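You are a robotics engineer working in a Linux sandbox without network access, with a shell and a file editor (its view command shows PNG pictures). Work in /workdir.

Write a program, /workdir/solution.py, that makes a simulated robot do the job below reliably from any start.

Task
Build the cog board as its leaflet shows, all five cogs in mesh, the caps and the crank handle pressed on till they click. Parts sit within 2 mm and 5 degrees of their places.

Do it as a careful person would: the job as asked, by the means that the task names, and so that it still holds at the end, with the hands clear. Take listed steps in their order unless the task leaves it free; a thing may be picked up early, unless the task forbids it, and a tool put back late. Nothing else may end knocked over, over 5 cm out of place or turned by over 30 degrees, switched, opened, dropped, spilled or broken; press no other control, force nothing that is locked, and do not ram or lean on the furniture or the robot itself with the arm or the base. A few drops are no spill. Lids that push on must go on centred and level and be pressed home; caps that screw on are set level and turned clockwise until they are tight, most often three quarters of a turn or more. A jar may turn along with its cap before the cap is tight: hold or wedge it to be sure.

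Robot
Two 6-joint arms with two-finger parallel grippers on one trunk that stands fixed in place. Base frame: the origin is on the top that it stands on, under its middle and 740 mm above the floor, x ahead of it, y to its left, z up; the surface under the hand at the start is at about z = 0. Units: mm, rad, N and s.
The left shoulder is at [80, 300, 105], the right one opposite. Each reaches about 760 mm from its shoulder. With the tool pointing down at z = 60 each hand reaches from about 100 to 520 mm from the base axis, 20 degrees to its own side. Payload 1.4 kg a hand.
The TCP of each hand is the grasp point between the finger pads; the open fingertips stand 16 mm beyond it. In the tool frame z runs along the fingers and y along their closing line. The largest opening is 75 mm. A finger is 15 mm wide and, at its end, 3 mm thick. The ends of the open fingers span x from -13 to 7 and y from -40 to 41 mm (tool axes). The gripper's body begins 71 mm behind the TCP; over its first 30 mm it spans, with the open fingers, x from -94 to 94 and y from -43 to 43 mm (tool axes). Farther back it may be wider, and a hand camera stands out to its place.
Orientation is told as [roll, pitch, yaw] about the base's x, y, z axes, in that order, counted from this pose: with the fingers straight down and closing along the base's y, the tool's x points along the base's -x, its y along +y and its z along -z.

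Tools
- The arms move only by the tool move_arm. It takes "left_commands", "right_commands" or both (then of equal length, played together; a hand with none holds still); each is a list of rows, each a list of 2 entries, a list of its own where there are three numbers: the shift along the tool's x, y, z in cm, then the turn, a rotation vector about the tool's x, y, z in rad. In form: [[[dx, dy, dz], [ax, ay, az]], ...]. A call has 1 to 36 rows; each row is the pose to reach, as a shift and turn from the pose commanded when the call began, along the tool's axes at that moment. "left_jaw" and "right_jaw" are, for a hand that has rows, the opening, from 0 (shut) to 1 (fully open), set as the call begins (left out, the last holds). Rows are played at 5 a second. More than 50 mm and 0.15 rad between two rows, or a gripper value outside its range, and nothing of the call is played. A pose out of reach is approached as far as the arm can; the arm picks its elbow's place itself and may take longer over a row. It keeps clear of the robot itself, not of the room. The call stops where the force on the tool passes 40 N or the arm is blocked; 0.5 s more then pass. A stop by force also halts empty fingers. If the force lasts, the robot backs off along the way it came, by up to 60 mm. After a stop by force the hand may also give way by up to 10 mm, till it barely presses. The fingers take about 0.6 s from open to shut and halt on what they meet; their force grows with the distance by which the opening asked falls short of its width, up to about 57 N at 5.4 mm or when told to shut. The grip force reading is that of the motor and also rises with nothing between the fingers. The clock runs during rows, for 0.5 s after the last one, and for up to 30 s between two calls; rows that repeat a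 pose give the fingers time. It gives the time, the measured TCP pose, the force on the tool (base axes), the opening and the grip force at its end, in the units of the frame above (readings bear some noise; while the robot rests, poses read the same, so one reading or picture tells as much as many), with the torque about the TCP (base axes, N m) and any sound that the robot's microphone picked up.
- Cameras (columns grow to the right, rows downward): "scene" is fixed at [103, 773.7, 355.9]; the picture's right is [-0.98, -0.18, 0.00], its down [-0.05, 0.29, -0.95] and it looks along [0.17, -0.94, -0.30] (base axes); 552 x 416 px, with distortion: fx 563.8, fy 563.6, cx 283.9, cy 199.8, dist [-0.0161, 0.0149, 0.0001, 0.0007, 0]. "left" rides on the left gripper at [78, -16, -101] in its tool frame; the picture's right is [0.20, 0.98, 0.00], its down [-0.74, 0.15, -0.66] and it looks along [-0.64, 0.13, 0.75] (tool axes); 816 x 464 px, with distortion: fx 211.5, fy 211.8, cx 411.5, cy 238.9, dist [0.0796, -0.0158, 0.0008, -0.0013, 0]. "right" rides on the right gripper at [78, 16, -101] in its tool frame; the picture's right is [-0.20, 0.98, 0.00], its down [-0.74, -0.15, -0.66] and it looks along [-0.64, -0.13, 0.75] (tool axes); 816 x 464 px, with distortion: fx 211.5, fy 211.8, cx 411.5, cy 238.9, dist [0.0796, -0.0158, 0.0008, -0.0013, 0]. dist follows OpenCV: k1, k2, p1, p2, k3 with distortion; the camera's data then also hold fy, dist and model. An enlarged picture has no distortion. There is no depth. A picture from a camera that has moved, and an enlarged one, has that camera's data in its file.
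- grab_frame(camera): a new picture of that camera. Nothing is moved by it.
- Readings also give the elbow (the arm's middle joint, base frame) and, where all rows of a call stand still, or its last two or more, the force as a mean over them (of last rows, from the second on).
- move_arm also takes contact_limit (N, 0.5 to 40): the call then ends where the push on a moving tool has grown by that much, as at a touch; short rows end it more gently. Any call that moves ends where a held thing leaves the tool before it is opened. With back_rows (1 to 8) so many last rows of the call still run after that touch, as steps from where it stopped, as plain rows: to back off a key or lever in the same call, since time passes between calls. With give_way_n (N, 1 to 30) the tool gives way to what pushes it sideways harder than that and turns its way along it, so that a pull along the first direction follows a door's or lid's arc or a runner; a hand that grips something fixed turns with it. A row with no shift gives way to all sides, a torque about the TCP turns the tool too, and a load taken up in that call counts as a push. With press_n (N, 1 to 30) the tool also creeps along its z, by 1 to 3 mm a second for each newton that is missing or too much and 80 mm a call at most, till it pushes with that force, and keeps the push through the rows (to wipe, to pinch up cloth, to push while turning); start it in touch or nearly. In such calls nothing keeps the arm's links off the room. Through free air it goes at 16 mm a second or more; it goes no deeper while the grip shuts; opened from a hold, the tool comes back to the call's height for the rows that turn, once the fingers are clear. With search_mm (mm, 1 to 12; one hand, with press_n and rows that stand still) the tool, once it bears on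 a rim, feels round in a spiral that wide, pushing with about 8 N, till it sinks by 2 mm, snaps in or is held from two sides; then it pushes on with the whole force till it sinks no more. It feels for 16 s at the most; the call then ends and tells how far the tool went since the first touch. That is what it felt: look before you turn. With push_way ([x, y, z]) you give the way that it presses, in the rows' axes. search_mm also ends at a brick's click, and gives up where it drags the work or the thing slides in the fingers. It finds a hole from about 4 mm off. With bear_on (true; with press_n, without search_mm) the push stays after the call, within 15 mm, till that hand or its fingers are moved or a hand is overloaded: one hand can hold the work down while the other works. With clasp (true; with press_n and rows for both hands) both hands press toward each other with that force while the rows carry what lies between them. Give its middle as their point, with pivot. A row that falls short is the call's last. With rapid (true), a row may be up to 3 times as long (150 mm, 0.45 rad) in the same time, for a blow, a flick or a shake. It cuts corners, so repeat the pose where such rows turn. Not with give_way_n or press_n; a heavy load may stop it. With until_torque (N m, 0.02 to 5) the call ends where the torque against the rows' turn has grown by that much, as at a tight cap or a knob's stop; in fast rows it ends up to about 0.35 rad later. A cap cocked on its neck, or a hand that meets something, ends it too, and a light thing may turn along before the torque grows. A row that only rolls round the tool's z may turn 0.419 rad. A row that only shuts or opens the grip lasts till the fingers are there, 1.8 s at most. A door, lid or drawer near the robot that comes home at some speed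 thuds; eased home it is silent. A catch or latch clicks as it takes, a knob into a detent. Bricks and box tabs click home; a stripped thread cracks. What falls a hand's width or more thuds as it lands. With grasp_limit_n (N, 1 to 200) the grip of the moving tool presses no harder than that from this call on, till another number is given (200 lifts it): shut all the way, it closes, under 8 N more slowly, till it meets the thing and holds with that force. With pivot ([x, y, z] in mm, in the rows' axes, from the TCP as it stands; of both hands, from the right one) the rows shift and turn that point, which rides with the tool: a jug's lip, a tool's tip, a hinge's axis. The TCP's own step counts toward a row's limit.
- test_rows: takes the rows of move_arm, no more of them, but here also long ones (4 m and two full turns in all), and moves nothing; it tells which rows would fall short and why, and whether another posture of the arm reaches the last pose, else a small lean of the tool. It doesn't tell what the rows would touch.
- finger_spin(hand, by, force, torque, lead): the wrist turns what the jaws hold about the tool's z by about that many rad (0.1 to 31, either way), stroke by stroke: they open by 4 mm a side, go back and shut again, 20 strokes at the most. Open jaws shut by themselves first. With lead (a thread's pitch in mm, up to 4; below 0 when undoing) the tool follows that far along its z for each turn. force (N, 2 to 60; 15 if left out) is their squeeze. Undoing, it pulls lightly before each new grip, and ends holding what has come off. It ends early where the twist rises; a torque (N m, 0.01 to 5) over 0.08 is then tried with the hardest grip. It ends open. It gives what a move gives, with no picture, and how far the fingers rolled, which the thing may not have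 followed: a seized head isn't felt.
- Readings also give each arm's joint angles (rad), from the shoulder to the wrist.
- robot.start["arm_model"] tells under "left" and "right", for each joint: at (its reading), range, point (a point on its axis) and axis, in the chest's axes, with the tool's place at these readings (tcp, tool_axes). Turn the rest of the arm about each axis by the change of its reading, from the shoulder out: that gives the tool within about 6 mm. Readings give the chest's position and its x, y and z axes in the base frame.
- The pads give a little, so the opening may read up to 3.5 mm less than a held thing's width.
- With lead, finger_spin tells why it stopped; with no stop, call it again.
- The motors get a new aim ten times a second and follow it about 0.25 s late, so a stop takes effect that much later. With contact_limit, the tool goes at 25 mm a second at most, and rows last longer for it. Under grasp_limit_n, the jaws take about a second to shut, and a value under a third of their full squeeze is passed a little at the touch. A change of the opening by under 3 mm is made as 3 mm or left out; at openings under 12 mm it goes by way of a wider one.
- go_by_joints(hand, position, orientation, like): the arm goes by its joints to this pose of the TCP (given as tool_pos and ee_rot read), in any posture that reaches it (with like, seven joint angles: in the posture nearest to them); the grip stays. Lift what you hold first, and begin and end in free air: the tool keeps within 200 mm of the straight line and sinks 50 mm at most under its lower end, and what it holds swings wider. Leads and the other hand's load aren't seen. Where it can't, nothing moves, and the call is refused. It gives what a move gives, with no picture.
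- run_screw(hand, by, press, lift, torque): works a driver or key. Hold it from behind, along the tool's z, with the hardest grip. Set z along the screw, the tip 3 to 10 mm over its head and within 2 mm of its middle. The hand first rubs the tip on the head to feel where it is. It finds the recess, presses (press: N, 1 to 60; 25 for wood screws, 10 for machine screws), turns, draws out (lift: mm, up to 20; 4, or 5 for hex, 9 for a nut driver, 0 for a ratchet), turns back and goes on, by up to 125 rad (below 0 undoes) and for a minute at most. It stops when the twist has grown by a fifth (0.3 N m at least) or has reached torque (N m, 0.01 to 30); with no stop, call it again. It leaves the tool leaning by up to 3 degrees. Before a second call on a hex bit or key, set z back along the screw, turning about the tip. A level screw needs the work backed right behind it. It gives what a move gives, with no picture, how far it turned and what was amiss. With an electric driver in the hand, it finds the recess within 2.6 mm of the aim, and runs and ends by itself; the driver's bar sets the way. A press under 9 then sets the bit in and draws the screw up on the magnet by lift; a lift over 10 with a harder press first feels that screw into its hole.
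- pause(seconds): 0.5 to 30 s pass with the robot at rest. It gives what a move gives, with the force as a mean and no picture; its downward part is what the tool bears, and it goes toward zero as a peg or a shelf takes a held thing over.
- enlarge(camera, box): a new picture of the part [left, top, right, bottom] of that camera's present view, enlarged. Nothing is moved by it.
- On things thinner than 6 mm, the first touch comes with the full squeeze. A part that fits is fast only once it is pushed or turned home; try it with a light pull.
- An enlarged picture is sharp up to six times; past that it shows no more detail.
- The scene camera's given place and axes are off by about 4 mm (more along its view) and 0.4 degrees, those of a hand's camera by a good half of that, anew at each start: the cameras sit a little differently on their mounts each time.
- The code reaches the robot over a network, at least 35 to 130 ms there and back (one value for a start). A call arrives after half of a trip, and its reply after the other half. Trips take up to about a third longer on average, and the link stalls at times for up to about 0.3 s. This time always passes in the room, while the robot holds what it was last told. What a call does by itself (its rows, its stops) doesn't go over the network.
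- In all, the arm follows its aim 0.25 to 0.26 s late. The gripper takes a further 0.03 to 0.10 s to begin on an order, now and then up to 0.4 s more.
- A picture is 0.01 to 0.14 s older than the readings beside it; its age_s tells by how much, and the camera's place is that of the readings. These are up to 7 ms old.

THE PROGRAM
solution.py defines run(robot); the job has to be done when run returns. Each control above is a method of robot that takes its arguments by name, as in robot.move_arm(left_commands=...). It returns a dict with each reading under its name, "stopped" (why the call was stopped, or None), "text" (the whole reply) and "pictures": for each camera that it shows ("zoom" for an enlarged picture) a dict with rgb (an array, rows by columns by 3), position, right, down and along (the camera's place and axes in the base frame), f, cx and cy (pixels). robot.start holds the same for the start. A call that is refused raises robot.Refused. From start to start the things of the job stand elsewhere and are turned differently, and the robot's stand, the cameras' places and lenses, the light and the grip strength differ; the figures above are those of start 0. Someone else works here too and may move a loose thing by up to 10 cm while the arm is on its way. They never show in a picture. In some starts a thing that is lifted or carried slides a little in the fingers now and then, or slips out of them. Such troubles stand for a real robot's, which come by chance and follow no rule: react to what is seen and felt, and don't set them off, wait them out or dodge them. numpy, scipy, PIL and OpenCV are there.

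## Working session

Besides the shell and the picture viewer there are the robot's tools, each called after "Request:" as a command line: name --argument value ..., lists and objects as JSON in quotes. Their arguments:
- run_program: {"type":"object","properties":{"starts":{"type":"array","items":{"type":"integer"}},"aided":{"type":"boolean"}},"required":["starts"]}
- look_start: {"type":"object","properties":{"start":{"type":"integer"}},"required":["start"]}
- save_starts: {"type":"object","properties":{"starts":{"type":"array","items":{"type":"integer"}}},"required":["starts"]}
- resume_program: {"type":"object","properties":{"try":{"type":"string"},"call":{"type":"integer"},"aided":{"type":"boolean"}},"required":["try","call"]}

Start 0 reads:
time_s: 0.0
left_tool_pos: [397.8, 294.4, 115.7]
left_ee_rot: [-0.01, 0.01, 0.005]
left_ft_force: [0.1, -0.8, -0.5]
left_moment: [0.0, -0.03, 0.01]
left_width: 75.0
left_grasp_force: 0.0
left_joint angles: [0.009, 0.44, 0.0, 1.325, 1.388, 1.56, 0.016]
left_elbow: [193.0, 299.1, 343.9]
right_tool_pos: [398.0, -295.0, 123.0]
right_ee_rot: [0.008, 0.017, -0.003]
right_ft_force: [0.3, 0.4, 0.8]
right_moment: [-0.02, -0.01, 0.02]
right_width: 75.0
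right_grasp_force: 0.1
right_joint angles: [0.009, 0.45, 0.0, 1.283, 1.426, 1.562, 0.012]
right_elbow: [195.1, -298.9, 343.0]
chest position: [-0.0, -0.1, 105.1]
chest axes: [[1.0, 0.0, 0.0], [0.0, 1.0, 0.0], [0.0, 0.0, 1.0]]
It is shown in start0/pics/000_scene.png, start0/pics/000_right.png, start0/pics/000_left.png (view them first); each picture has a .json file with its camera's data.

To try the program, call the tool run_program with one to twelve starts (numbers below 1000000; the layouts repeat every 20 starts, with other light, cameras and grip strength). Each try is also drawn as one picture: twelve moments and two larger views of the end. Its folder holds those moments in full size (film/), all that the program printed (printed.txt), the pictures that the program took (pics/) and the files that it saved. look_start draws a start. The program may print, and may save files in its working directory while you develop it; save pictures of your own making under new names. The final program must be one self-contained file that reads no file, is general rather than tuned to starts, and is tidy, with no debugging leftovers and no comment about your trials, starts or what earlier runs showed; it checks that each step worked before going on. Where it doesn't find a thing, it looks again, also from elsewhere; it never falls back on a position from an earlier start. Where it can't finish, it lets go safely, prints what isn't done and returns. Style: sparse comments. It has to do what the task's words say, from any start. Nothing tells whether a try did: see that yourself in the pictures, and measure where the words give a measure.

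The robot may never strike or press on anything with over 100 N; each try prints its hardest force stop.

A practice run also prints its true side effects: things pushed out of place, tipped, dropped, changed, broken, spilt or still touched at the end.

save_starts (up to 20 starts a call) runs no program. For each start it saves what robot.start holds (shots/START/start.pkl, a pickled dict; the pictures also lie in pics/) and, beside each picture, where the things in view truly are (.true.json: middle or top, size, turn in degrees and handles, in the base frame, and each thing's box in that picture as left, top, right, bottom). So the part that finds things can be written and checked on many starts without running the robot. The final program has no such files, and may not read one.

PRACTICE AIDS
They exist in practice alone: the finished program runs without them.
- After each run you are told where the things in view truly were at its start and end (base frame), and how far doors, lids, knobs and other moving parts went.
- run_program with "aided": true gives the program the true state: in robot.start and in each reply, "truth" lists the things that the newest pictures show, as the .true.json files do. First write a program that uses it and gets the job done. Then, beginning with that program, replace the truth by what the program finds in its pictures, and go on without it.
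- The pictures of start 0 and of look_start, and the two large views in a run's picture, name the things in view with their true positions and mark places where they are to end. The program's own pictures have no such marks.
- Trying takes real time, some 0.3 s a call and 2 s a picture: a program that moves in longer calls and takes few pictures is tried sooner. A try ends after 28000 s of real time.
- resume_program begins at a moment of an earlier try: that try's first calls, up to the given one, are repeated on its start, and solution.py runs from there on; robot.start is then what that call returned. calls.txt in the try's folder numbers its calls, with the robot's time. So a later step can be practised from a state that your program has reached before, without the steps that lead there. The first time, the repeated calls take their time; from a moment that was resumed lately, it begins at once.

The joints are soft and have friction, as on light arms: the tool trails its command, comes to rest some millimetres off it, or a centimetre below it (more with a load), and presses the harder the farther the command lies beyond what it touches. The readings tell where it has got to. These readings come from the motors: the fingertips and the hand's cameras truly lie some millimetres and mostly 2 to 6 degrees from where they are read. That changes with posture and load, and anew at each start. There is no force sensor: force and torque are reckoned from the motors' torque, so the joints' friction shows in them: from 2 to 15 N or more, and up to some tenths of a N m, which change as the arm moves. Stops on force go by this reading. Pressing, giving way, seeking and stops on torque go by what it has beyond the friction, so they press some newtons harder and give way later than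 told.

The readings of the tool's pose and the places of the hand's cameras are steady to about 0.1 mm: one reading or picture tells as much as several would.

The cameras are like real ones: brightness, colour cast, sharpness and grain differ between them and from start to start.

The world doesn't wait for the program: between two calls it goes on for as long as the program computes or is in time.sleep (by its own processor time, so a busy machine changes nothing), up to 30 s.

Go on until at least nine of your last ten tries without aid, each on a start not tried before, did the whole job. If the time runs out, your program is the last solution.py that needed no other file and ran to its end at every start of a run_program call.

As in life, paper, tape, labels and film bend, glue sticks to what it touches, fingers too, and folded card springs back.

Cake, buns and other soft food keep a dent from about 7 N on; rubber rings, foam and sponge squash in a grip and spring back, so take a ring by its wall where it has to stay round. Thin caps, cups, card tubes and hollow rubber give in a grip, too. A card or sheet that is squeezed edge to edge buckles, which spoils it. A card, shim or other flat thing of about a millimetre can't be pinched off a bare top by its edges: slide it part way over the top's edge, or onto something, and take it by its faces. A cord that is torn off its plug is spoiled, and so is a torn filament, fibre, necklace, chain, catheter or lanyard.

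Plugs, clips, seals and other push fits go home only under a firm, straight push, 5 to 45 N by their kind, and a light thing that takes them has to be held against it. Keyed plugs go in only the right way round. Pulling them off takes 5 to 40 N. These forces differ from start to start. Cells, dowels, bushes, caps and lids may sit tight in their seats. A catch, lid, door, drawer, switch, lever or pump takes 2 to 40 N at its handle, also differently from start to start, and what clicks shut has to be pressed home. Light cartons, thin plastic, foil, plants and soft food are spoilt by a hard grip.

```bash
cd /workdir; ls -laR . | head -50; cat start0/pics/*.json; nproc; free -g; python3 -c "import numpy, scipy, cv2, PIL; print(numpy.__version__, scipy.__version__, cv2.__version__, PIL.__version__)"; python3 --version; pip list 2>/dev/null
```

```text
.:
total 16
drwxr-xr-x  4 agent agent 4096 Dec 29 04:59 .
drwxr-xr-x 22 root  root  4096 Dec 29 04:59 ..
drwxr-xr-x  2 agent agent 4096 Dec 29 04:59 pics
drwxr-xr-x  3 agent agent 4096 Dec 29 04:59 start0

./pics:
total 8
drwxr-xr-x 2 agent agent 4096 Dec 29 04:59 .
drwxr-xr-x 4 agent agent 4096 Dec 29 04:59 ..

./start0:
total 12
drwxr-xr-x 3 agent agent 4096 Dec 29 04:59 .
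drwxr-xr-x 4 agent agent 4096 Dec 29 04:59 ..
drwxr-xr-x 2 agent agent 4096 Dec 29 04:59 pics

./start0/pics:
total 1292
drwxr-xr-x 2 agent agent   4096 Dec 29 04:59 .
drwxr-xr-x 3 agent agent   4096 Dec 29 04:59 ..
-rw-r--r-- 1 agent agent    274 Jan  1  1970 000_left.json
-rw-r--r-- 1 agent agent 482401 Jan  1  1970 000_left.png
-rw-r--r-- 1 agent agent    275 Jan  1  1970 000_right.json
-rw-r--r-- 1 agent agent 499456 Jan  1  1970 000_right.png
-rw-r--r-- 1 agent agent    272 Jan  1  1970 000_scene.json
-rw-r--r-- 1 agent agent 317880 Jan  1  1970 000_scene.png
{"position": [322.2, 278.7, 216.4], "right": [-0.2086, 0.978, -0.0082], "down": [0.7445, 0.1642, 0.6471], "along": [0.6341, 0.1289, -0.7624], "f": 211.5, "cx": 411.5, "cy": 238.9, "fy": 211.8, "dist": [0.0796, -0.0158, 0.0008, -0.0013, 0], "model": "radial", "age_s": 0.022}{"position": [321.6, -279.0, 224.3], "right": [0.2066, 0.9784, 0.0051], "down": [0.7494, -0.1615, 0.6421], "along": [0.629, -0.1288, -0.7666], "f": 211.5, "cx": 411.5, "cy": 238.9, "fy": 211.8, "dist": [0.0796, -0.0158, 0.0008, -0.0013, 0], "model": "radial", "age_s": 0.038}{"position": [103.0, 773.7, 355.9], "right": [-0.984, -0.1782, 0.0], "down": [-0.0531, 0.2932, -0.9546], "along": [0.1701, -0.9393, -0.298], "f": 563.8, "cx": 283.9, "cy": 199.8, "fy": 563.6, "dist": [-0.0161, 0.0149, 0.0001, 0.0007, 0], "model": "radial", "age_s": 0.118}2
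               total        used        free      shared  buff/cache   available
Mem:               3           0           3           0           0           3
Swap:              0           0           0
2.3.5 1.16.1 4.12.0 12.3.0
Python 3.13.15
```

View /workdir/start0/pics/000_scene.png

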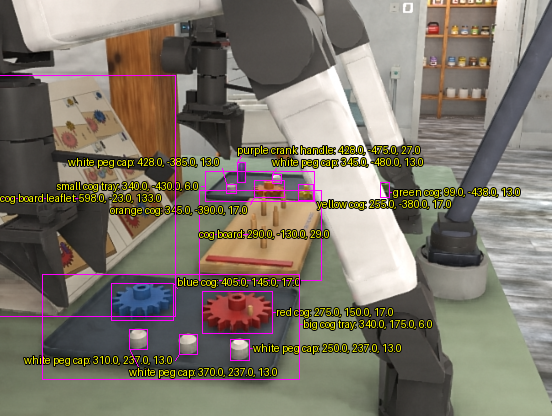

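View /workdir/start0/pics/000_right.png

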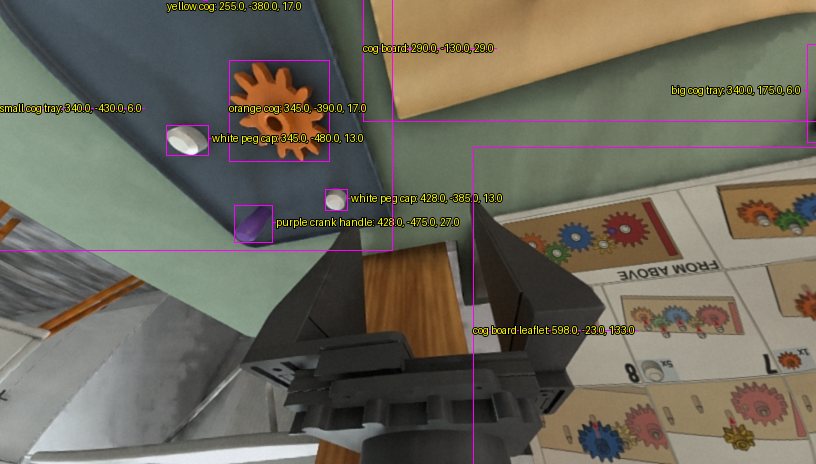

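View /workdir/start0/pics/000_left.png

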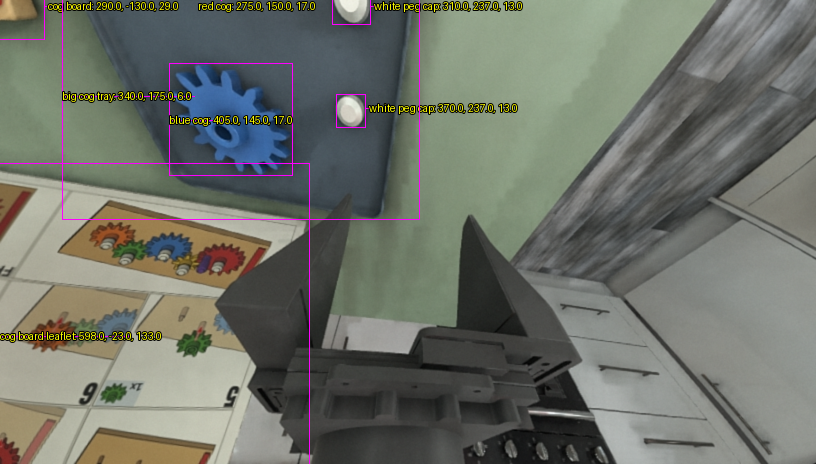

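Request:
save_starts --starts '[0,1,2,3,4,5,6,7,8,9,10,11,12,13,14,15,16,17,18,19]'

```text
shots/0: start.pkl, pics/000_scene.true.json, pics/000_right.true.json, pics/000_left.true.json
shots/1: start.pkl, pics/000_scene.true.json, pics/000_right.true.json, pics/000_left.true.json
shots/2: start.pkl, pics/000_scene.true.json, pics/000_right.true.json, pics/000_left.true.json
shots/3: start.pkl, pics/000_scene.true.json, pics/000_right.true.json, pics/000_left.true.json
shots/4: start.pkl, pics/000_scene.true.json, pics/000_right.true.json, pics/000_left.true.json
shots/5: start.pkl, pics/000_scene.true.json, pics/000_right.true.json, pics/000_left.true.json
shots/6: start.pkl, pics/000_scene.true.json, pics/000_right.true.json, pics/000_left.true.json
shots/7: start.pkl, pics/000_scene.true.json, pics/000_right.true.json, pics/000_left.true.json
shots/8: start.pkl, pics/000_scene.true.json, pics/000_right.true.json, pics/000_left.true.json
shots/9: start.pkl, pics/000_scene.true.json, pics/000_right.true.json, pics/000_left.true.json
shots/10: start.pkl, pics/000_scene.true.json, pics/000_right.true.json, pics/000_left.true.json
shots/11: start.pkl, pics/000_scene.true.json, pics/000_right.true.json, pics/000_left.true.json
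shots/12: start.pkl, pics/000_scene.true.json, pics/000_right.true.json, pics/000_left.true.json
shots/13: start.pkl, pics/000_scene.true.json, pics/000_right.true.json, pics/000_left.true.json
shots/14: start.pkl, pics/000_scene.true.json, pics/000_right.true.json, pics/000_left.true.json
shots/15: start.pkl, pics/000_scene.true.json, pics/000_right.true.json, pics/000_left.true.json
shots/16: start.pkl, pics/000_scene.true.json, pics/000_right.true.json, pics/000_left.true.json
shots/17: start.pkl, pics/000_scene.true.json, pics/000_right.true.json, pics/000_left.true.json
shots/18: start.pkl, pics/000_scene.true.json, pics/000_right.true.json, pics/000_left.true.json
shots/19: start.pkl, pics/000_scene.true.json, pics/000_right.true.json, pics/000_left.true.json
```

Request:
look_start --start 1

```text
time_s: 0.0
left_tool_pos: [398.2, 294.3, 126.5]
left_ee_rot: [-0.01, 0.01, 0.006]
left_ft_force: [-0.4, 0.4, 0.0]
left_moment: [0.03, -0.03, 0.01]
left_width: 74.9
left_grasp_force: 0.1
left_joint angles: [0.01, 0.443, 0.0, 1.278, 1.431, 1.56, 0.016]
left_elbow: [193.0, 299.0, 343.0]
right_tool_pos: [306.1, -295.7, 127.4]
right_ee_rot: [0.01, 0.023, 0.004]
right_ft_force: [0.6, 1.2, 0.3]
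right_moment: [0.0, 0.03, 0.0]
right_width: 74.9
right_grasp_force: 0.0
right_joint angles: [0.009, 0.089, 0.0, 1.728, 1.347, 1.56, 0.005]
right_elbow: [103.0, -300.0, 368.0]
chest position: [0.1, -0.2, 104.9]
chest axes: [[1.0, 0.0, 0.0], [0.0, 1.0, 0.0], [0.0, 0.0, 1.0]]
pictures: runs/002_start1/pics/000_scene.png, runs/002_start1/pics/000_right.png, runs/002_start1/pics/000_left.png
```

```bash
cd /workdir; cat shots/0/pics/000_scene.true.json | python3 -m json.tool | tr -d '\n ' | sed 's/},/},\n/g'; echo; python3 -c "
import pickle
d=pickle.load(open('shots/0/start.pkl','rb'))
for k,v in d.items():
    if k=='pictures':
        for c,p in v.items(): print(c,{a:(b if a!='rgb' else b.shape) for a,b in p.items()})
    else: print(k,repr(v))
"; ls shots/0/pics
```

```text
{"time_s":0.0,"things":[{"name":"cogboard","centre":[290.0,-130.0,29.0],"size":[330.0,150.0,58.0],"yaw":-90.0,"tilt":0,"foot_top_z":[0.0,58.0],"box":[199,190,321,280]},
{"name":"redcog","centre":[275.0,150.0,17.0],"size":[89.0,89.0,26.0],"yaw":142.0,"tilt":0,"foot_top_z":[4.0,30.0],"box":[202,291,272,333]},
{"name":"yellowcog","centre":[255.0,-380.0,17.0],"size":[49.0,49.0,26.0],"yaw":-154.0,"tilt":0,"foot_top_z":[4.0,30.0],"box":[298,184,313,200]},
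{"name":"bluecog","centre":[405.0,145.0,17.0],"size":[79.0,78.0,26.0],"yaw":68.0,"tilt":0,"foot_top_z":[4.0,30.0],"box":[111,283,173,320]},
{"name":"greencog","centre":[99.0,-438.0,13.0],"size":[59.0,57.0,26.0],"yaw":-166.0,"tilt":0,"foot_top_z":[0.0,26.0],"box":[380,182,389,197]},
{"name":"orangecog","centre":[345.0,-390.0,17.0],"size":[69.0,69.0,26.0],"yaw":-6.0,"tilt":0,"foot_top_z":[4.0,30.0],"box":[254,180,284,197]},
{"name":"whitepegcap","centre":[250.0,237.0,13.0],"size":[20.0,20.0,17.0],"yaw":-90.0,"tilt":0,"foot_top_z":[4.0,21.0],"box":[230,339,249,360]},
{"name":"whitepegcap","centre":[310.0,237.0,13.0],"size":[20.0,20.0,17.0],"yaw":-90.0,"tilt":0,"foot_top_z":[4.0,21.0],"box":[179,334,197,354]},
{"name":"whitepegcap","centre":[370.0,237.0,13.0],"size":[20.0,20.0,17.0],"yaw":-90.0,"tilt":0,"foot_top_z":[4.0,21.0],"box":[129,329,147,349]},
{"name":"whitepegcap","centre":[345.0,-480.0,13.0],"size":[20.0,20.0,17.0],"yaw":-90.0,"tilt":0,"foot_top_z":[4.0,21.0],"box":[272,174,281,183]},
{"name":"whitepegcap","centre":[428.0,-385.0,13.0],"size":[20.0,20.0,17.0],"yaw":-90.0,"tilt":0,"foot_top_z":[4.0,21.0],"box":[226,184,236,193]},
{"name":"purplecrankhandle","centre":[428.0,-475.0,27.0],"size":[18.0,18.0,46.0],"yaw":-90.0,"tilt":0,"foot_top_z":[4.0,50.0],"box":[237,162,245,182]},
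{"name":"bigcogtray","centre":[340.0,175.0,6.0],"size":[200.0,270.0,12.0],"yaw":-90.0,"tilt":0,"foot_top_z":[0.0,12.0],"box":[42,274,299,379]},
{"name":"smallcogtray","centre":[340.0,-430.0,6.0],"size":[200.0,270.0,12.0],"yaw":-90.0,"tilt":0,"foot_top_z":[0.0,12.0],"box":[205,171,314,201]},
{"name":"cogboardleaflet","centre":[598.0,-23.0,133.0],"size":[420.0,193.0,265.0],"yaw":-90.0,"tilt":0,"foot_top_z":[0.0,265.0],"box":[-5,75,175,316]}]}
stopped None
text 'time_s: 0.0\nleft_tool_pos: [397.8, 294.4, 115.7]\nleft_ee_rot: [-0.01, 0.01, 0.005]\nleft_ft_force: [0.1, -0.8, -0.5]\nleft_moment: [0.0, -0.03, 0.01]\nleft_width: 75.0\nleft_grasp_force: 0.0\nleft_joint angles: [0.009, 0.44, 0.0, 1.325, 1.388, 1.56, 0.016]\nleft_elbow: [193.0, 299.1, 343.9]\nright_tool_pos: [398.0, -295.0, 123.0]\nright_ee_rot: [0.008, 0.017, -0.003]\nright_ft_force: [0.3, 0.4, 0.8]\nright_moment: [-0.02, -0.01, 0.02]\nright_width: 75.0\nright_grasp_force: 0.1\nright_joint angles: [0.009, 0.45, 0.0, 1.283, 1.426, 1.562, 0.012]\nright_elbow: [195.1, -298.9, 343.0]\nchest position: [-0.0, -0.1, 105.1]\nchest axes: [[1.0, 0.0, 0.0], [0.0, 1.0, 0.0], [0.0, 0.0, 1.0]]'
time_s 0.0
left_tool_pos [397.8, 294.4, 115.7]
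left_ee_rot [-0.01, 0.01, 0.005]
left_ft_force [0.1, -0.8, -0.5]
left_moment [0.0, -0.03, 0.01]
left_width 75.0
left_grasp_force 0.0
left_joint angles [0.009, 0.44, 0.0, 1.325, 1.388, 1.56, 0.016]
left_elbow [193.0, 299.1, 343.9]
right_tool_pos [398.0, -295.0, 123.0]
right_ee_rot [0.008, 0.017, -0.003]
right_ft_force [0.3, 0.4, 0.8]
right_moment [-0.02, -0.01, 0.02]
right_width 75.0
right_grasp_force 0.1
right_joint angles [0.009, 0.45, 0.0, 1.283, 1.426, 1.562, 0.012]
right_elbow [195.1, -298.9, 343.0]
chest position [-0.0, -0.1, 105.1]
chest axes [[1.0, 0.0, 0.0], [0.0, 1.0, 0.0], [0.0, 0.0, 1.0]]
scene {'position': array([103. , 773.7, 355.9]), 'right': array([-0.984 , -0.1782,  0.    ]), 'down': array([-0.0531,  0.2932, -0.9546]), 'along': array([ 0.1701, -0.9393, -0.298 ]), 'f': 563.8, 'cx': 283.9, 'cy': 199.8, 'fy': 563.6, 'dist': array([-0.0161,  0.0149,  0.0001,  0.0007,  0.    ]), 'model': 'radial', 'age_s': 0.118, 'rgb': (416, 552, 3)}
right {'position': array([ 321.6, -279. ,  224.3]), 'right': array([0.2066, 0.9784, 0.0051]), 'down': array([ 0.7494, -0.1615,  0.6421]), 'along': array([ 0.629 , -0.1288, -0.7666]), 'f': 211.5, 'cx': 411.5, 'cy': 238.9, 'fy': 211.8, 'dist': array([ 0.0796, -0.0158,  0.0008, -0.0013,  0.    ]), 'model': 'radial', 'age_s': 0.038, 'rgb': (464, 816, 3)}
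left {'position': array([322.2, 278.7, 216.4]), 'right': array([-0.2086,  0.978 , -0.0082]), 'down': array([0.7445, 0.1642, 0.6471]), 'along': array([ 0.6341,  0.1289, -0.7624]), 'f': 211.5, 'cx': 411.5, 'cy': 238.9, 'fy': 211.8, 'dist': array([ 0.0796, -0.0158,  0.0008, -0.0013,  0.    ]), 'model': 'radial', 'age_s': 0.022, 'rgb': (464, 816, 3)}
arm_model {'left': {'at': [0.0096, 0.44035, 0.0, 1.3247, 1.38719, 1.5605, 0.01518], 'range': [[-2.58309, 3.01942], [-1.53589, 2.05949], [0.0, 0.0], [0.03491, 3.05433], [-1.53589, 1.53589], [0.03491, 3.10669], [-2.05949, 2.05949]], 'point': [[60.0, 300.0, -40.9], [80.0, 299.8, 0.0], [80.0, 299.8, 0.0], [192.5, 298.7, 238.9], [444.5, 296.3, 250.4], [483.2, 295.9, 176.0], [443.3, 296.0, 141.1]], 'axis': [[0.0, 0.0, -1.0], [0.0096, 1.0, 0.0], [0.0, 0.0, 0.0], [0.0096, 1.0, 0.0], [0.0096, 1.0, 0.0], [0.9999, -0.0096, -0.0107], [0.0108, 0.0103, 0.9999]], 'slides': [False, False, False, False, False, False, False], 'tcp': [397.9, 294.4, 10.6], 'tool_axes': [[-0.9999, -0.0056, 0.0109], [-0.0057, 0.9999, -0.0102], [-0.0108, -0.0103, -0.9999]]}, 'right': {'at': [0.0082, 0.44995, 0.0, 1.28317, 1.42593, 1.56137, 0.01204], 'range': [[-2.58309, 3.01942], [-1.53589, 2.05949], [0.0, 0.0], [0.03491, 3.05433], [-1.53589, 1.53589], [0.03491, 3.10669], [-2.05949, 2.05949]], 'point': [[60.0, -300.0, -40.9], [80.0, -299.8, 0.0], [80.0, -299.8, 0.0], [194.8, -298.9, 237.8], [446.3, -296.8, 257.4], [484.5, -296.5, 182.7], [444.4, -296.5, 148.1]], 'axis': [[0.0, 0.0, 1.0], [-0.0082, 1.0, 0.0], [0.0, 0.0, 0.0], [-0.0082, 1.0, 0.0], [-0.0082, 1.0, 0.0], [-0.9998, -0.0082, 0.0175], [-0.0176, 0.0093, -0.9998]], 'slides': [False, False, False, False, False, False, False], 'tcp': [398.1, -295.1, 17.9], 'tool_axes': [[-0.9998, 0.0038, 0.0176], [0.004, 1.0, 0.0092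], [-0.0176, 0.0093, -0.9998]]}}
000_left.json
000_left.png
000_left.true.json
000_right.json
000_right.png
000_right.true.json
000_scene.json
000_scene.png
000_scene.true.json
```

View /workdir/runs/002_start1/pics/000_scene.png

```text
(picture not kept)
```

```bash
cd /workdir; mkdir -p dev; cat > dev/survey.py <<'E'
import pickle, json, numpy as np, cv2
ims=[]
for s in range(20):
    d=pickle.load(open(f'shots/{s}/start.pkl','rb'))
    th={}
    for c in ['scene','left','right']:
        for t in json.load(open(f'shots/{s}/pics/000_{c}.true.json'))['things']:
            th[(t['name'],tuple(t['centre']))]=t
    p=d['pictures']['scene']
    print('==',s,'cam',p['position'],p['along'],p['f'],p['rgb'].shape,'hands',d['left_tool_pos'],d['right_tool_pos'], d['pictures']['left']['f'], d['pictures']['left']['rgb'].shape, d['chest position'])
    print('   ','; '.join(f"{k[0].replace('white peg ','').replace(' cog','').replace('purple crank ','').replace('cog board l','l')} {t['centre'][0]:.0f},{t['centre'][1]:.0f},{t['foot_top_z'][0]:.0f} y{t['yaw']:.0f}" + (f" tilt{t['tilt']}" if t['tilt'] else '') for k,t in sorted(th.items())))
    im=cv2.resize(p['rgb'],(552,416)).copy(); cv2.putText(im,str(s),(5,25),0,1,(255,255,0),2)
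    ims.append(im)
for k in range(2):
    sub=ims[k*10:k*10+10]+[np.zeros_like(ims[0])]*2
    cv2.imwrite(f'dev/scenes{k}.png',np.vstack([np.hstack(sub[i*3:i*3+3]) for i in range(4)])[...,::-1])
E
python3 dev/survey.py
```

```text
== 0 cam [103.  773.7 355.9] [ 0.1701 -0.9393 -0.298 ] 563.8 (416, 552, 3) hands [397.8, 294.4, 115.7] [398.0, -295.0, 123.0] 211.5 (464, 816, 3) [-0.0, -0.1, 105.1]
    big tray 340,175,0 y-90; blue 405,145,4 y68; cog board 290,-130,0 y-90; leaflet 598,-23,0 y-90; green 99,-438,0 y-166; orange 345,-390,4 y-6; handle 428,-475,4 y-90; red 275,150,4 y142; small tray 340,-430,0 y-90; cap 250,237,4 y-90; cap 310,237,4 y-90; cap 345,-480,4 y-90; cap 370,237,4 y-90; cap 428,-385,4 y-90; yellow 255,-380,4 y-154
== 1 cam [-331.1  498.   727.5] [ 0.5816 -0.4895 -0.6497] 502.9 (416, 552, 3) hands [398.2, 294.3, 126.5] [306.1, -295.7, 127.4] 211.5 (464, 816, 3) [0.1, -0.2, 104.9]
    big tray 290,325,0 y-90; blue 355,295,4 y68; cog board 240,20,0 y-90; leaflet 552,176,0 y-88; green 222,-353,4 y-72; orange 296,-263,4 y2; handle 389,-336,4 y-82; red 225,300,4 y142; small tray 296,-303,0 y-82; cap 200,387,4 y-90; cap 260,387,4 y-90; cap 308,-352,4 y-82; cap 320,387,4 y-90; cap 377,-247,4 y-82; yellow 205,-265,4 y-146
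== 2 cam [ -375.8 -1155.6   479.9] [ 0.5624  0.7722 -0.2958] 563.8 (416, 552, 3) hands [397.6, 294.3, 127.0] [218.2, -509.2, 134.7] 211.5 (464, 816, 3) [-0.0, -0.0, 105.0]
    big tray 340,175,0 y-90; blue 405,145,4 y68; cog board 290,-130,0 y-90; leaflet 595,16,0 y-93; green 149,-405,0 y4; orange 353,-406,4 y-1; handle 443,-484,4 y-85; red 275,150,4 y142; small tray 351,-447,0 y-85; cap 250,237,4 y-90; cap 310,237,4 y-90; cap 360,-496,4 y-85; cap 370,237,4 y-90; cap 435,-395,4 y-85; yellow 259,-473,4 y162
== 3 cam [ -498.  -1612.3  1276.6] [ 0.3331  0.7746 -0.5377] 563.8 (416, 552, 3) hands [398.0, 295.0, 114.4] [398.1, -295.1, 122.0] 211.5 (464, 816, 3) [0.0, 0.2, 105.1]
    big tray 340,425,0 y-90; blue 405,395,4 y68; cog board 290,120,0 y-90; leaflet 598,232,0 y-90; green 274,-258,4 y-155; orange 344,-155,4 y-3; handle 431,-236,4 y-87; red 275,400,4 y142; small tray 341,-195,0 y-87; cap 250,487,4 y-90; cap 310,487,4 y-90; cap 348,-245,4 y-87; cap 370,487,4 y-90; cap 427,-146,4 y-87; yellow 254,-150,4 y-151
== 4 cam [-84.9 441.1 828.7] [ 0.378  -0.6124 -0.6944] 491.1 (416, 552, 3) hands [397.3, 295.0, 114.5] [189.5, -629.0, 117.3] 211.5 (464, 816, 3) [-0.1, 0.0, 105.0]
    big tray 340,75,0 y-90; blue 405,45,4 y68; cog board 290,-230,0 y-90; green 109,-505,0 y62; orange 353,-494,4 y4; handle 449,-564,4 y-80; red 275,50,4 y142; small tray 355,-535,0 y-80; cap 250,137,4 y-90; cap 310,137,4 y-90; cap 368,-583,4 y-80; cap 370,137,4 y-90; cap 434,-476,4 y-80; yellow 276,-598,4 y129
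== 5 cam [ -11.8 1082.6  385.1] [ 0.241  -0.9433 -0.2283] 563.8 (416, 552, 3) hands [397.1, 294.1, 114.3] [398.1, -294.7, 121.8] 211.5 (464, 816, 3) [-0.0, -0.1, 104.9]
    big tray 340,175,0 y-90; blue 405,145,4 y68; cog board 290,-130,0 y-90; leaflet 588,-14,0 y-90; green 184,-518,0 y-26; orange 360,-409,4 y-9; handle 439,-498,4 y-93; red 275,150,4 y142; small tray 353,-449,0 y-93; cap 250,237,4 y-90; cap 310,237,4 y-90; cap 356,-499,4 y-93; cap 370,237,4 y-90; cap 443,-408,4 y-93; yellow 118,-423,0 y165
== 6 cam [ -40.2 -600.2  797.1] [ 0.305   0.5889 -0.7485] 423.4 (416, 552, 3) hands [395.8, 293.8, 114.8] [398.3, -295.1, 121.7] 211.5 (464, 816, 3) [-0.1, 0.1, 105.0]
    big tray 340,275,0 y-90; blue 405,245,4 y68; cog board 290,-30,0 y-90; leaflet 600,78,0 y-88; green 169,-355,0 y138; orange 351,-288,4 y-2; handle 440,-367,4 y-86; red 275,250,4 y142; small tray 349,-328,0 y-86; cap 250,337,4 y-90; cap 310,337,4 y-90; cap 358,-378,4 y-86; cap 370,337,4 y-90; cap 434,-277,4 y-86; yellow 261,-284,4 y-150
== 7 cam [-162.2 -543.1  873.3] [ 0.4133  0.4108 -0.8127] 417.3 (416, 552, 3) hands [398.0, 294.5, 109.2] [398.2, -295.1, 121.5] 211.5 (464, 816, 3) [-0.0, -0.1, 104.9]
    big tray 340,175,0 y-90; blue 405,145,4 y68; cog board 290,-130,0 y-90; leaflet 603,17,0 y-88; green 275,-488,4 y-81; orange 362,-410,4 y-7; handle 443,-496,4 y-91; red 275,150,4 y142; small tray 356,-450,0 y-91; cap 250,237,4 y-90; cap 310,237,4 y-90; cap 360,-500,4 y-91; cap 370,237,4 y-90; cap 445,-406,4 y-91; yellow 127,-482,0 y49
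== 8 cam [-233.8  845.3 1066.6] [ 0.3591 -0.5859 -0.7265] 563.8 (416, 552, 3) hands [397.5, 294.2, 115.4] [398.0, -295.2, 122.9] 211.5 (464, 816, 3) [0.1, -0.1, 105.0]
    big tray 290,375,0 y-90; blue 355,345,4 y68; cog board 240,70,0 y-90; leaflet 540,172,0 y-91; green 217,-282,4 y-86; orange 310,-211,4 y-12; handle 384,-304,4 y-96; red 225,350,4 y142; small tray 301,-251,0 y-96; cap 200,437,4 y-90; cap 260,437,4 y-90; cap 301,-301,4 y-96; cap 320,437,4 y-90; cap 393,-215,4 y-96; yellow 221,-192,4 y-160
== 9 cam [-144.  -532.7  820.6] [ 0.4091  0.5195 -0.7501] 454.1 (416, 552, 3) hands [397.1, 294.6, 116.5] [398.0, -294.1, 123.2] 211.5 (464, 816, 3) [-0.1, -0.1, 105.0]
    big tray 340,275,0 y-90; blue 405,245,4 y68; cog board 290,-30,0 y-90; leaflet 605,135,0 y-90; green 270,-376,4 y-81; orange 357,-298,4 y-7; handle 438,-385,4 y-91; red 275,250,4 y142; small tray 351,-338,0 y-91; cap 250,337,4 y-90; cap 310,337,4 y-90; cap 355,-388,4 y-91; cap 370,337,4 y-90; cap 440,-295,4 y-91; yellow 155,-332,0 y143
== 10 cam [ -72.1 1205.6  410.3] [ 0.307  -0.9175 -0.2528] 563.8 (416, 552, 3) hands [397.4, 294.1, 114.3] [398.1, -294.4, 121.9] 211.5 (464, 816, 3) [-0.1, -0.1, 105.0]
    big tray 340,325,0 y-90; blue 405,295,4 y68; cog board 290,20,0 y-90; leaflet 588,153,0 y-91; orange 355,-265,4 y-6; handle 438,-350,4 y-90; red 275,300,4 y142; small tray 350,-305,0 y-90; cap 250,387,4 y-90; cap 310,387,4 y-90; cap 355,-355,4 y-90; cap 370,387,4 y-90; cap 438,-260,4 y-90; yellow 138,-244,0 y91
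== 11 cam [ -18.9 -591.4  829. ] [ 0.2848  0.5727 -0.7687] 432.5 (416, 552, 3) hands [398.5, 294.4, 110.8] [397.5, -294.7, 121.7] 211.5 (464, 816, 3) [0.0, 0.0, 105.0]
    big tray 340,275,0 y-90; blue 405,245,4 y68; cog board 290,-30,0 y-90; leaflet 597,79,0 y-91; green 280,-296,4 y-127; orange 376,-293,4 y-12; handle 450,-386,4 y-96; red 275,250,4 y142; small tray 367,-332,0 y-96; cap 250,337,4 y-90; cap 310,337,4 y-90; cap 367,-382,4 y-96; cap 370,337,4 y-90; cap 459,-296,4 y-96; yellow 162,-350,0 y109
== 12 cam [  40.9  119.7 1048.8] [ 0.2355 -0.1527 -0.9598] 376.8 (416, 552, 3) hands [398.2, 294.5, 122.7] [218.2, -509.2, 129.7] 211.5 (464, 816, 3) [0.0, 0.0, 105.0]
    big tray 340,175,0 y-90; blue 405,145,4 y68; cog board 290,-130,0 y-90; leaflet 607,-9,0 y-92; green 272,-479,4 y-86; orange 365,-408,4 y-12; handle 438,-502,4 y-96; red 275,150,4 y142; small tray 356,-448,0 y-96; cap 250,237,4 y-90; cap 310,237,4 y-90; cap 355,-498,4 y-96; cap 370,237,4 y-90; cap 448,-412,4 y-96; yellow 127,-404,0 y144
== 13 cam [-299.  -680.8  437.4] [ 0.6078  0.7119 -0.3519] 484.9 (416, 552, 3) hands [398.3, 294.0, 125.8] [396.7, -293.7, 131.4] 211.5 (464, 816, 3) [-0.0, -0.2, 105.1]
    big tray 340,275,0 y-90; blue 405,245,4 y68; cog board 290,-30,0 y-90; leaflet 599,82,0 y-92; green 271,-352,4 y-80; orange 356,-272,4 y-6; handle 439,-358,4 y-90; red 275,250,4 y142; small tray 351,-312,0 y-90; cap 250,337,4 y-90; cap 310,337,4 y-90; cap 356,-362,4 y-90; cap 370,337,4 y-90; cap 439,-268,4 y-90; yellow 188,-309,0 y-108
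== 14 cam [-625.7  820.8  437.8] [ 0.7178 -0.6552 -0.2357] 563.8 (416, 552, 3) hands [397.9, 294.6, 114.5] [397.6, -295.4, 121.9] 211.5 (464, 816, 3) [-0.0, 0.0, 104.9]
    big tray 340,275,0 y-90; blue 405,245,4 y68; cog board 290,-30,0 y-90; leaflet 596,71,0 y-89; green 167,-309,0 y99; orange 369,-297,4 y-2; handle 458,-376,4 y-86; red 275,250,4 y142; small tray 367,-338,0 y-86; cap 250,337,4 y-90; cap 310,337,4 y-90; cap 370,337,4 y-90; cap 375,-387,4 y-86; cap 451,-287,4 y-86; yellow 278,-294,4 y-150
== 15 cam [ -10.5 -576.9  811.2] [ 0.2782  0.6123 -0.7401] 455.5 (416, 552, 3) hands [397.6, 293.9, 114.3] [398.5, -294.8, 121.7] 211.5 (464, 816, 3) [0.0, 0.1, 104.9]
    big tray 340,325,0 y-90; blue 405,295,4 y68; cog board 290,20,0 y-90; leaflet 588,125,0 y-91; green 156,-264,0 y86; orange 365,-237,4 y-5; handle 450,-320,4 y-89; red 275,300,4 y142; small tray 361,-277,0 y-89; cap 250,387,4 y-90; cap 310,387,4 y-90; cap 367,-327,4 y-89; cap 370,387,4 y-90; cap 448,-230,4 y-89; yellow 282,-335,4 y86
== 16 cam [-413.5  862.5  635.2] [ 0.5513 -0.723  -0.4164] 563.8 (416, 552, 3) hands [397.9, 294.2, 123.7] [397.1, -295.2, 131.7] 211.5 (464, 816, 3) [-0.0, 0.0, 105.0]
    big tray 340,225,0 y-90; blue 405,195,4 y68; cog board 290,-80,0 y-90; leaflet 599,26,0 y-87; green 238,-446,4 y-39; orange 345,-340,4 y-6; handle 428,-425,4 y-90; red 275,200,4 y142; small tray 340,-380,0 y-90; cap 250,287,4 y-90; cap 310,287,4 y-90; cap 345,-430,4 y-90; cap 370,287,4 y-90; cap 428,-335,4 y-90; yellow 255,-330,4 y-154
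== 17 cam [ -26.4 -606.8  775.7] [ 0.3073  0.6397 -0.7045] 468.2 (416, 552, 3) hands [397.5, 294.7, 117.7] [398.4, -295.4, 124.2] 211.5 (464, 816, 3) [-0.1, 0.0, 105.0]
    big tray 340,325,0 y-90; blue 405,295,4 y68; cog board 290,20,0 y-90; leaflet 608,125,0 y-91; green 265,-318,4 y-16; orange 378,-250,4 y-14; handle 449,-346,4 y-98; red 275,300,4 y142; small tray 368,-289,0 y-98; cap 250,387,4 y-90; cap 310,387,4 y-90; cap 366,-339,4 y-98; cap 370,387,4 y-90; cap 461,-256,4 y-98; yellow 151,-248,0 y-69
== 18 cam [-305.6 -720.   366.2] [ 0.5749  0.7738 -0.2659] 496.8 (416, 552, 3) hands [397.7, 294.7, 124.7] [306.1, -295.3, 124.7] 211.5 (464, 816, 3) [-0.2, -0.0, 105.0]
    big tray 290,325,0 y-90; blue 355,295,4 y68; cog board 240,20,0 y-90; leaflet 555,132,0 y-88; green 228,-348,4 y158; orange 300,-254,4 y-6; handle 383,-338,4 y-90; red 225,300,4 y142; small tray 295,-294,0 y-90; cap 200,387,4 y-90; cap 260,387,4 y-90; cap 300,-344,4 y-90; cap 320,387,4 y-90; cap 383,-248,4 y-90; yellow 210,-244,4 y-154
== 19 cam [-72.2 428.9 842. ] [ 0.3697 -0.6027 -0.7071] 482.2 (416, 552, 3) hands [397.5, 294.8, 105.0] [189.0, -628.4, 117.8] 211.5 (464, 816, 3) [0.1, -0.1, 105.1]
    big tray 340,75,0 y-90; blue 405,45,4 y68; cog board 290,-230,0 y-90; leaflet 595,-58,0 y-89; green 49,-479,0 y-140; orange 364,-499,4 y3; handle 459,-570,4 y-81; red 275,50,4 y142; small tray 365,-539,0 y-81; cap 250,137,4 y-90; cap 310,137,4 y-90; cap 370,137,4 y-90; cap 378,-588,4 y-81; cap 445,-481,4 y-81; yellow 163,-495,0 y155
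```

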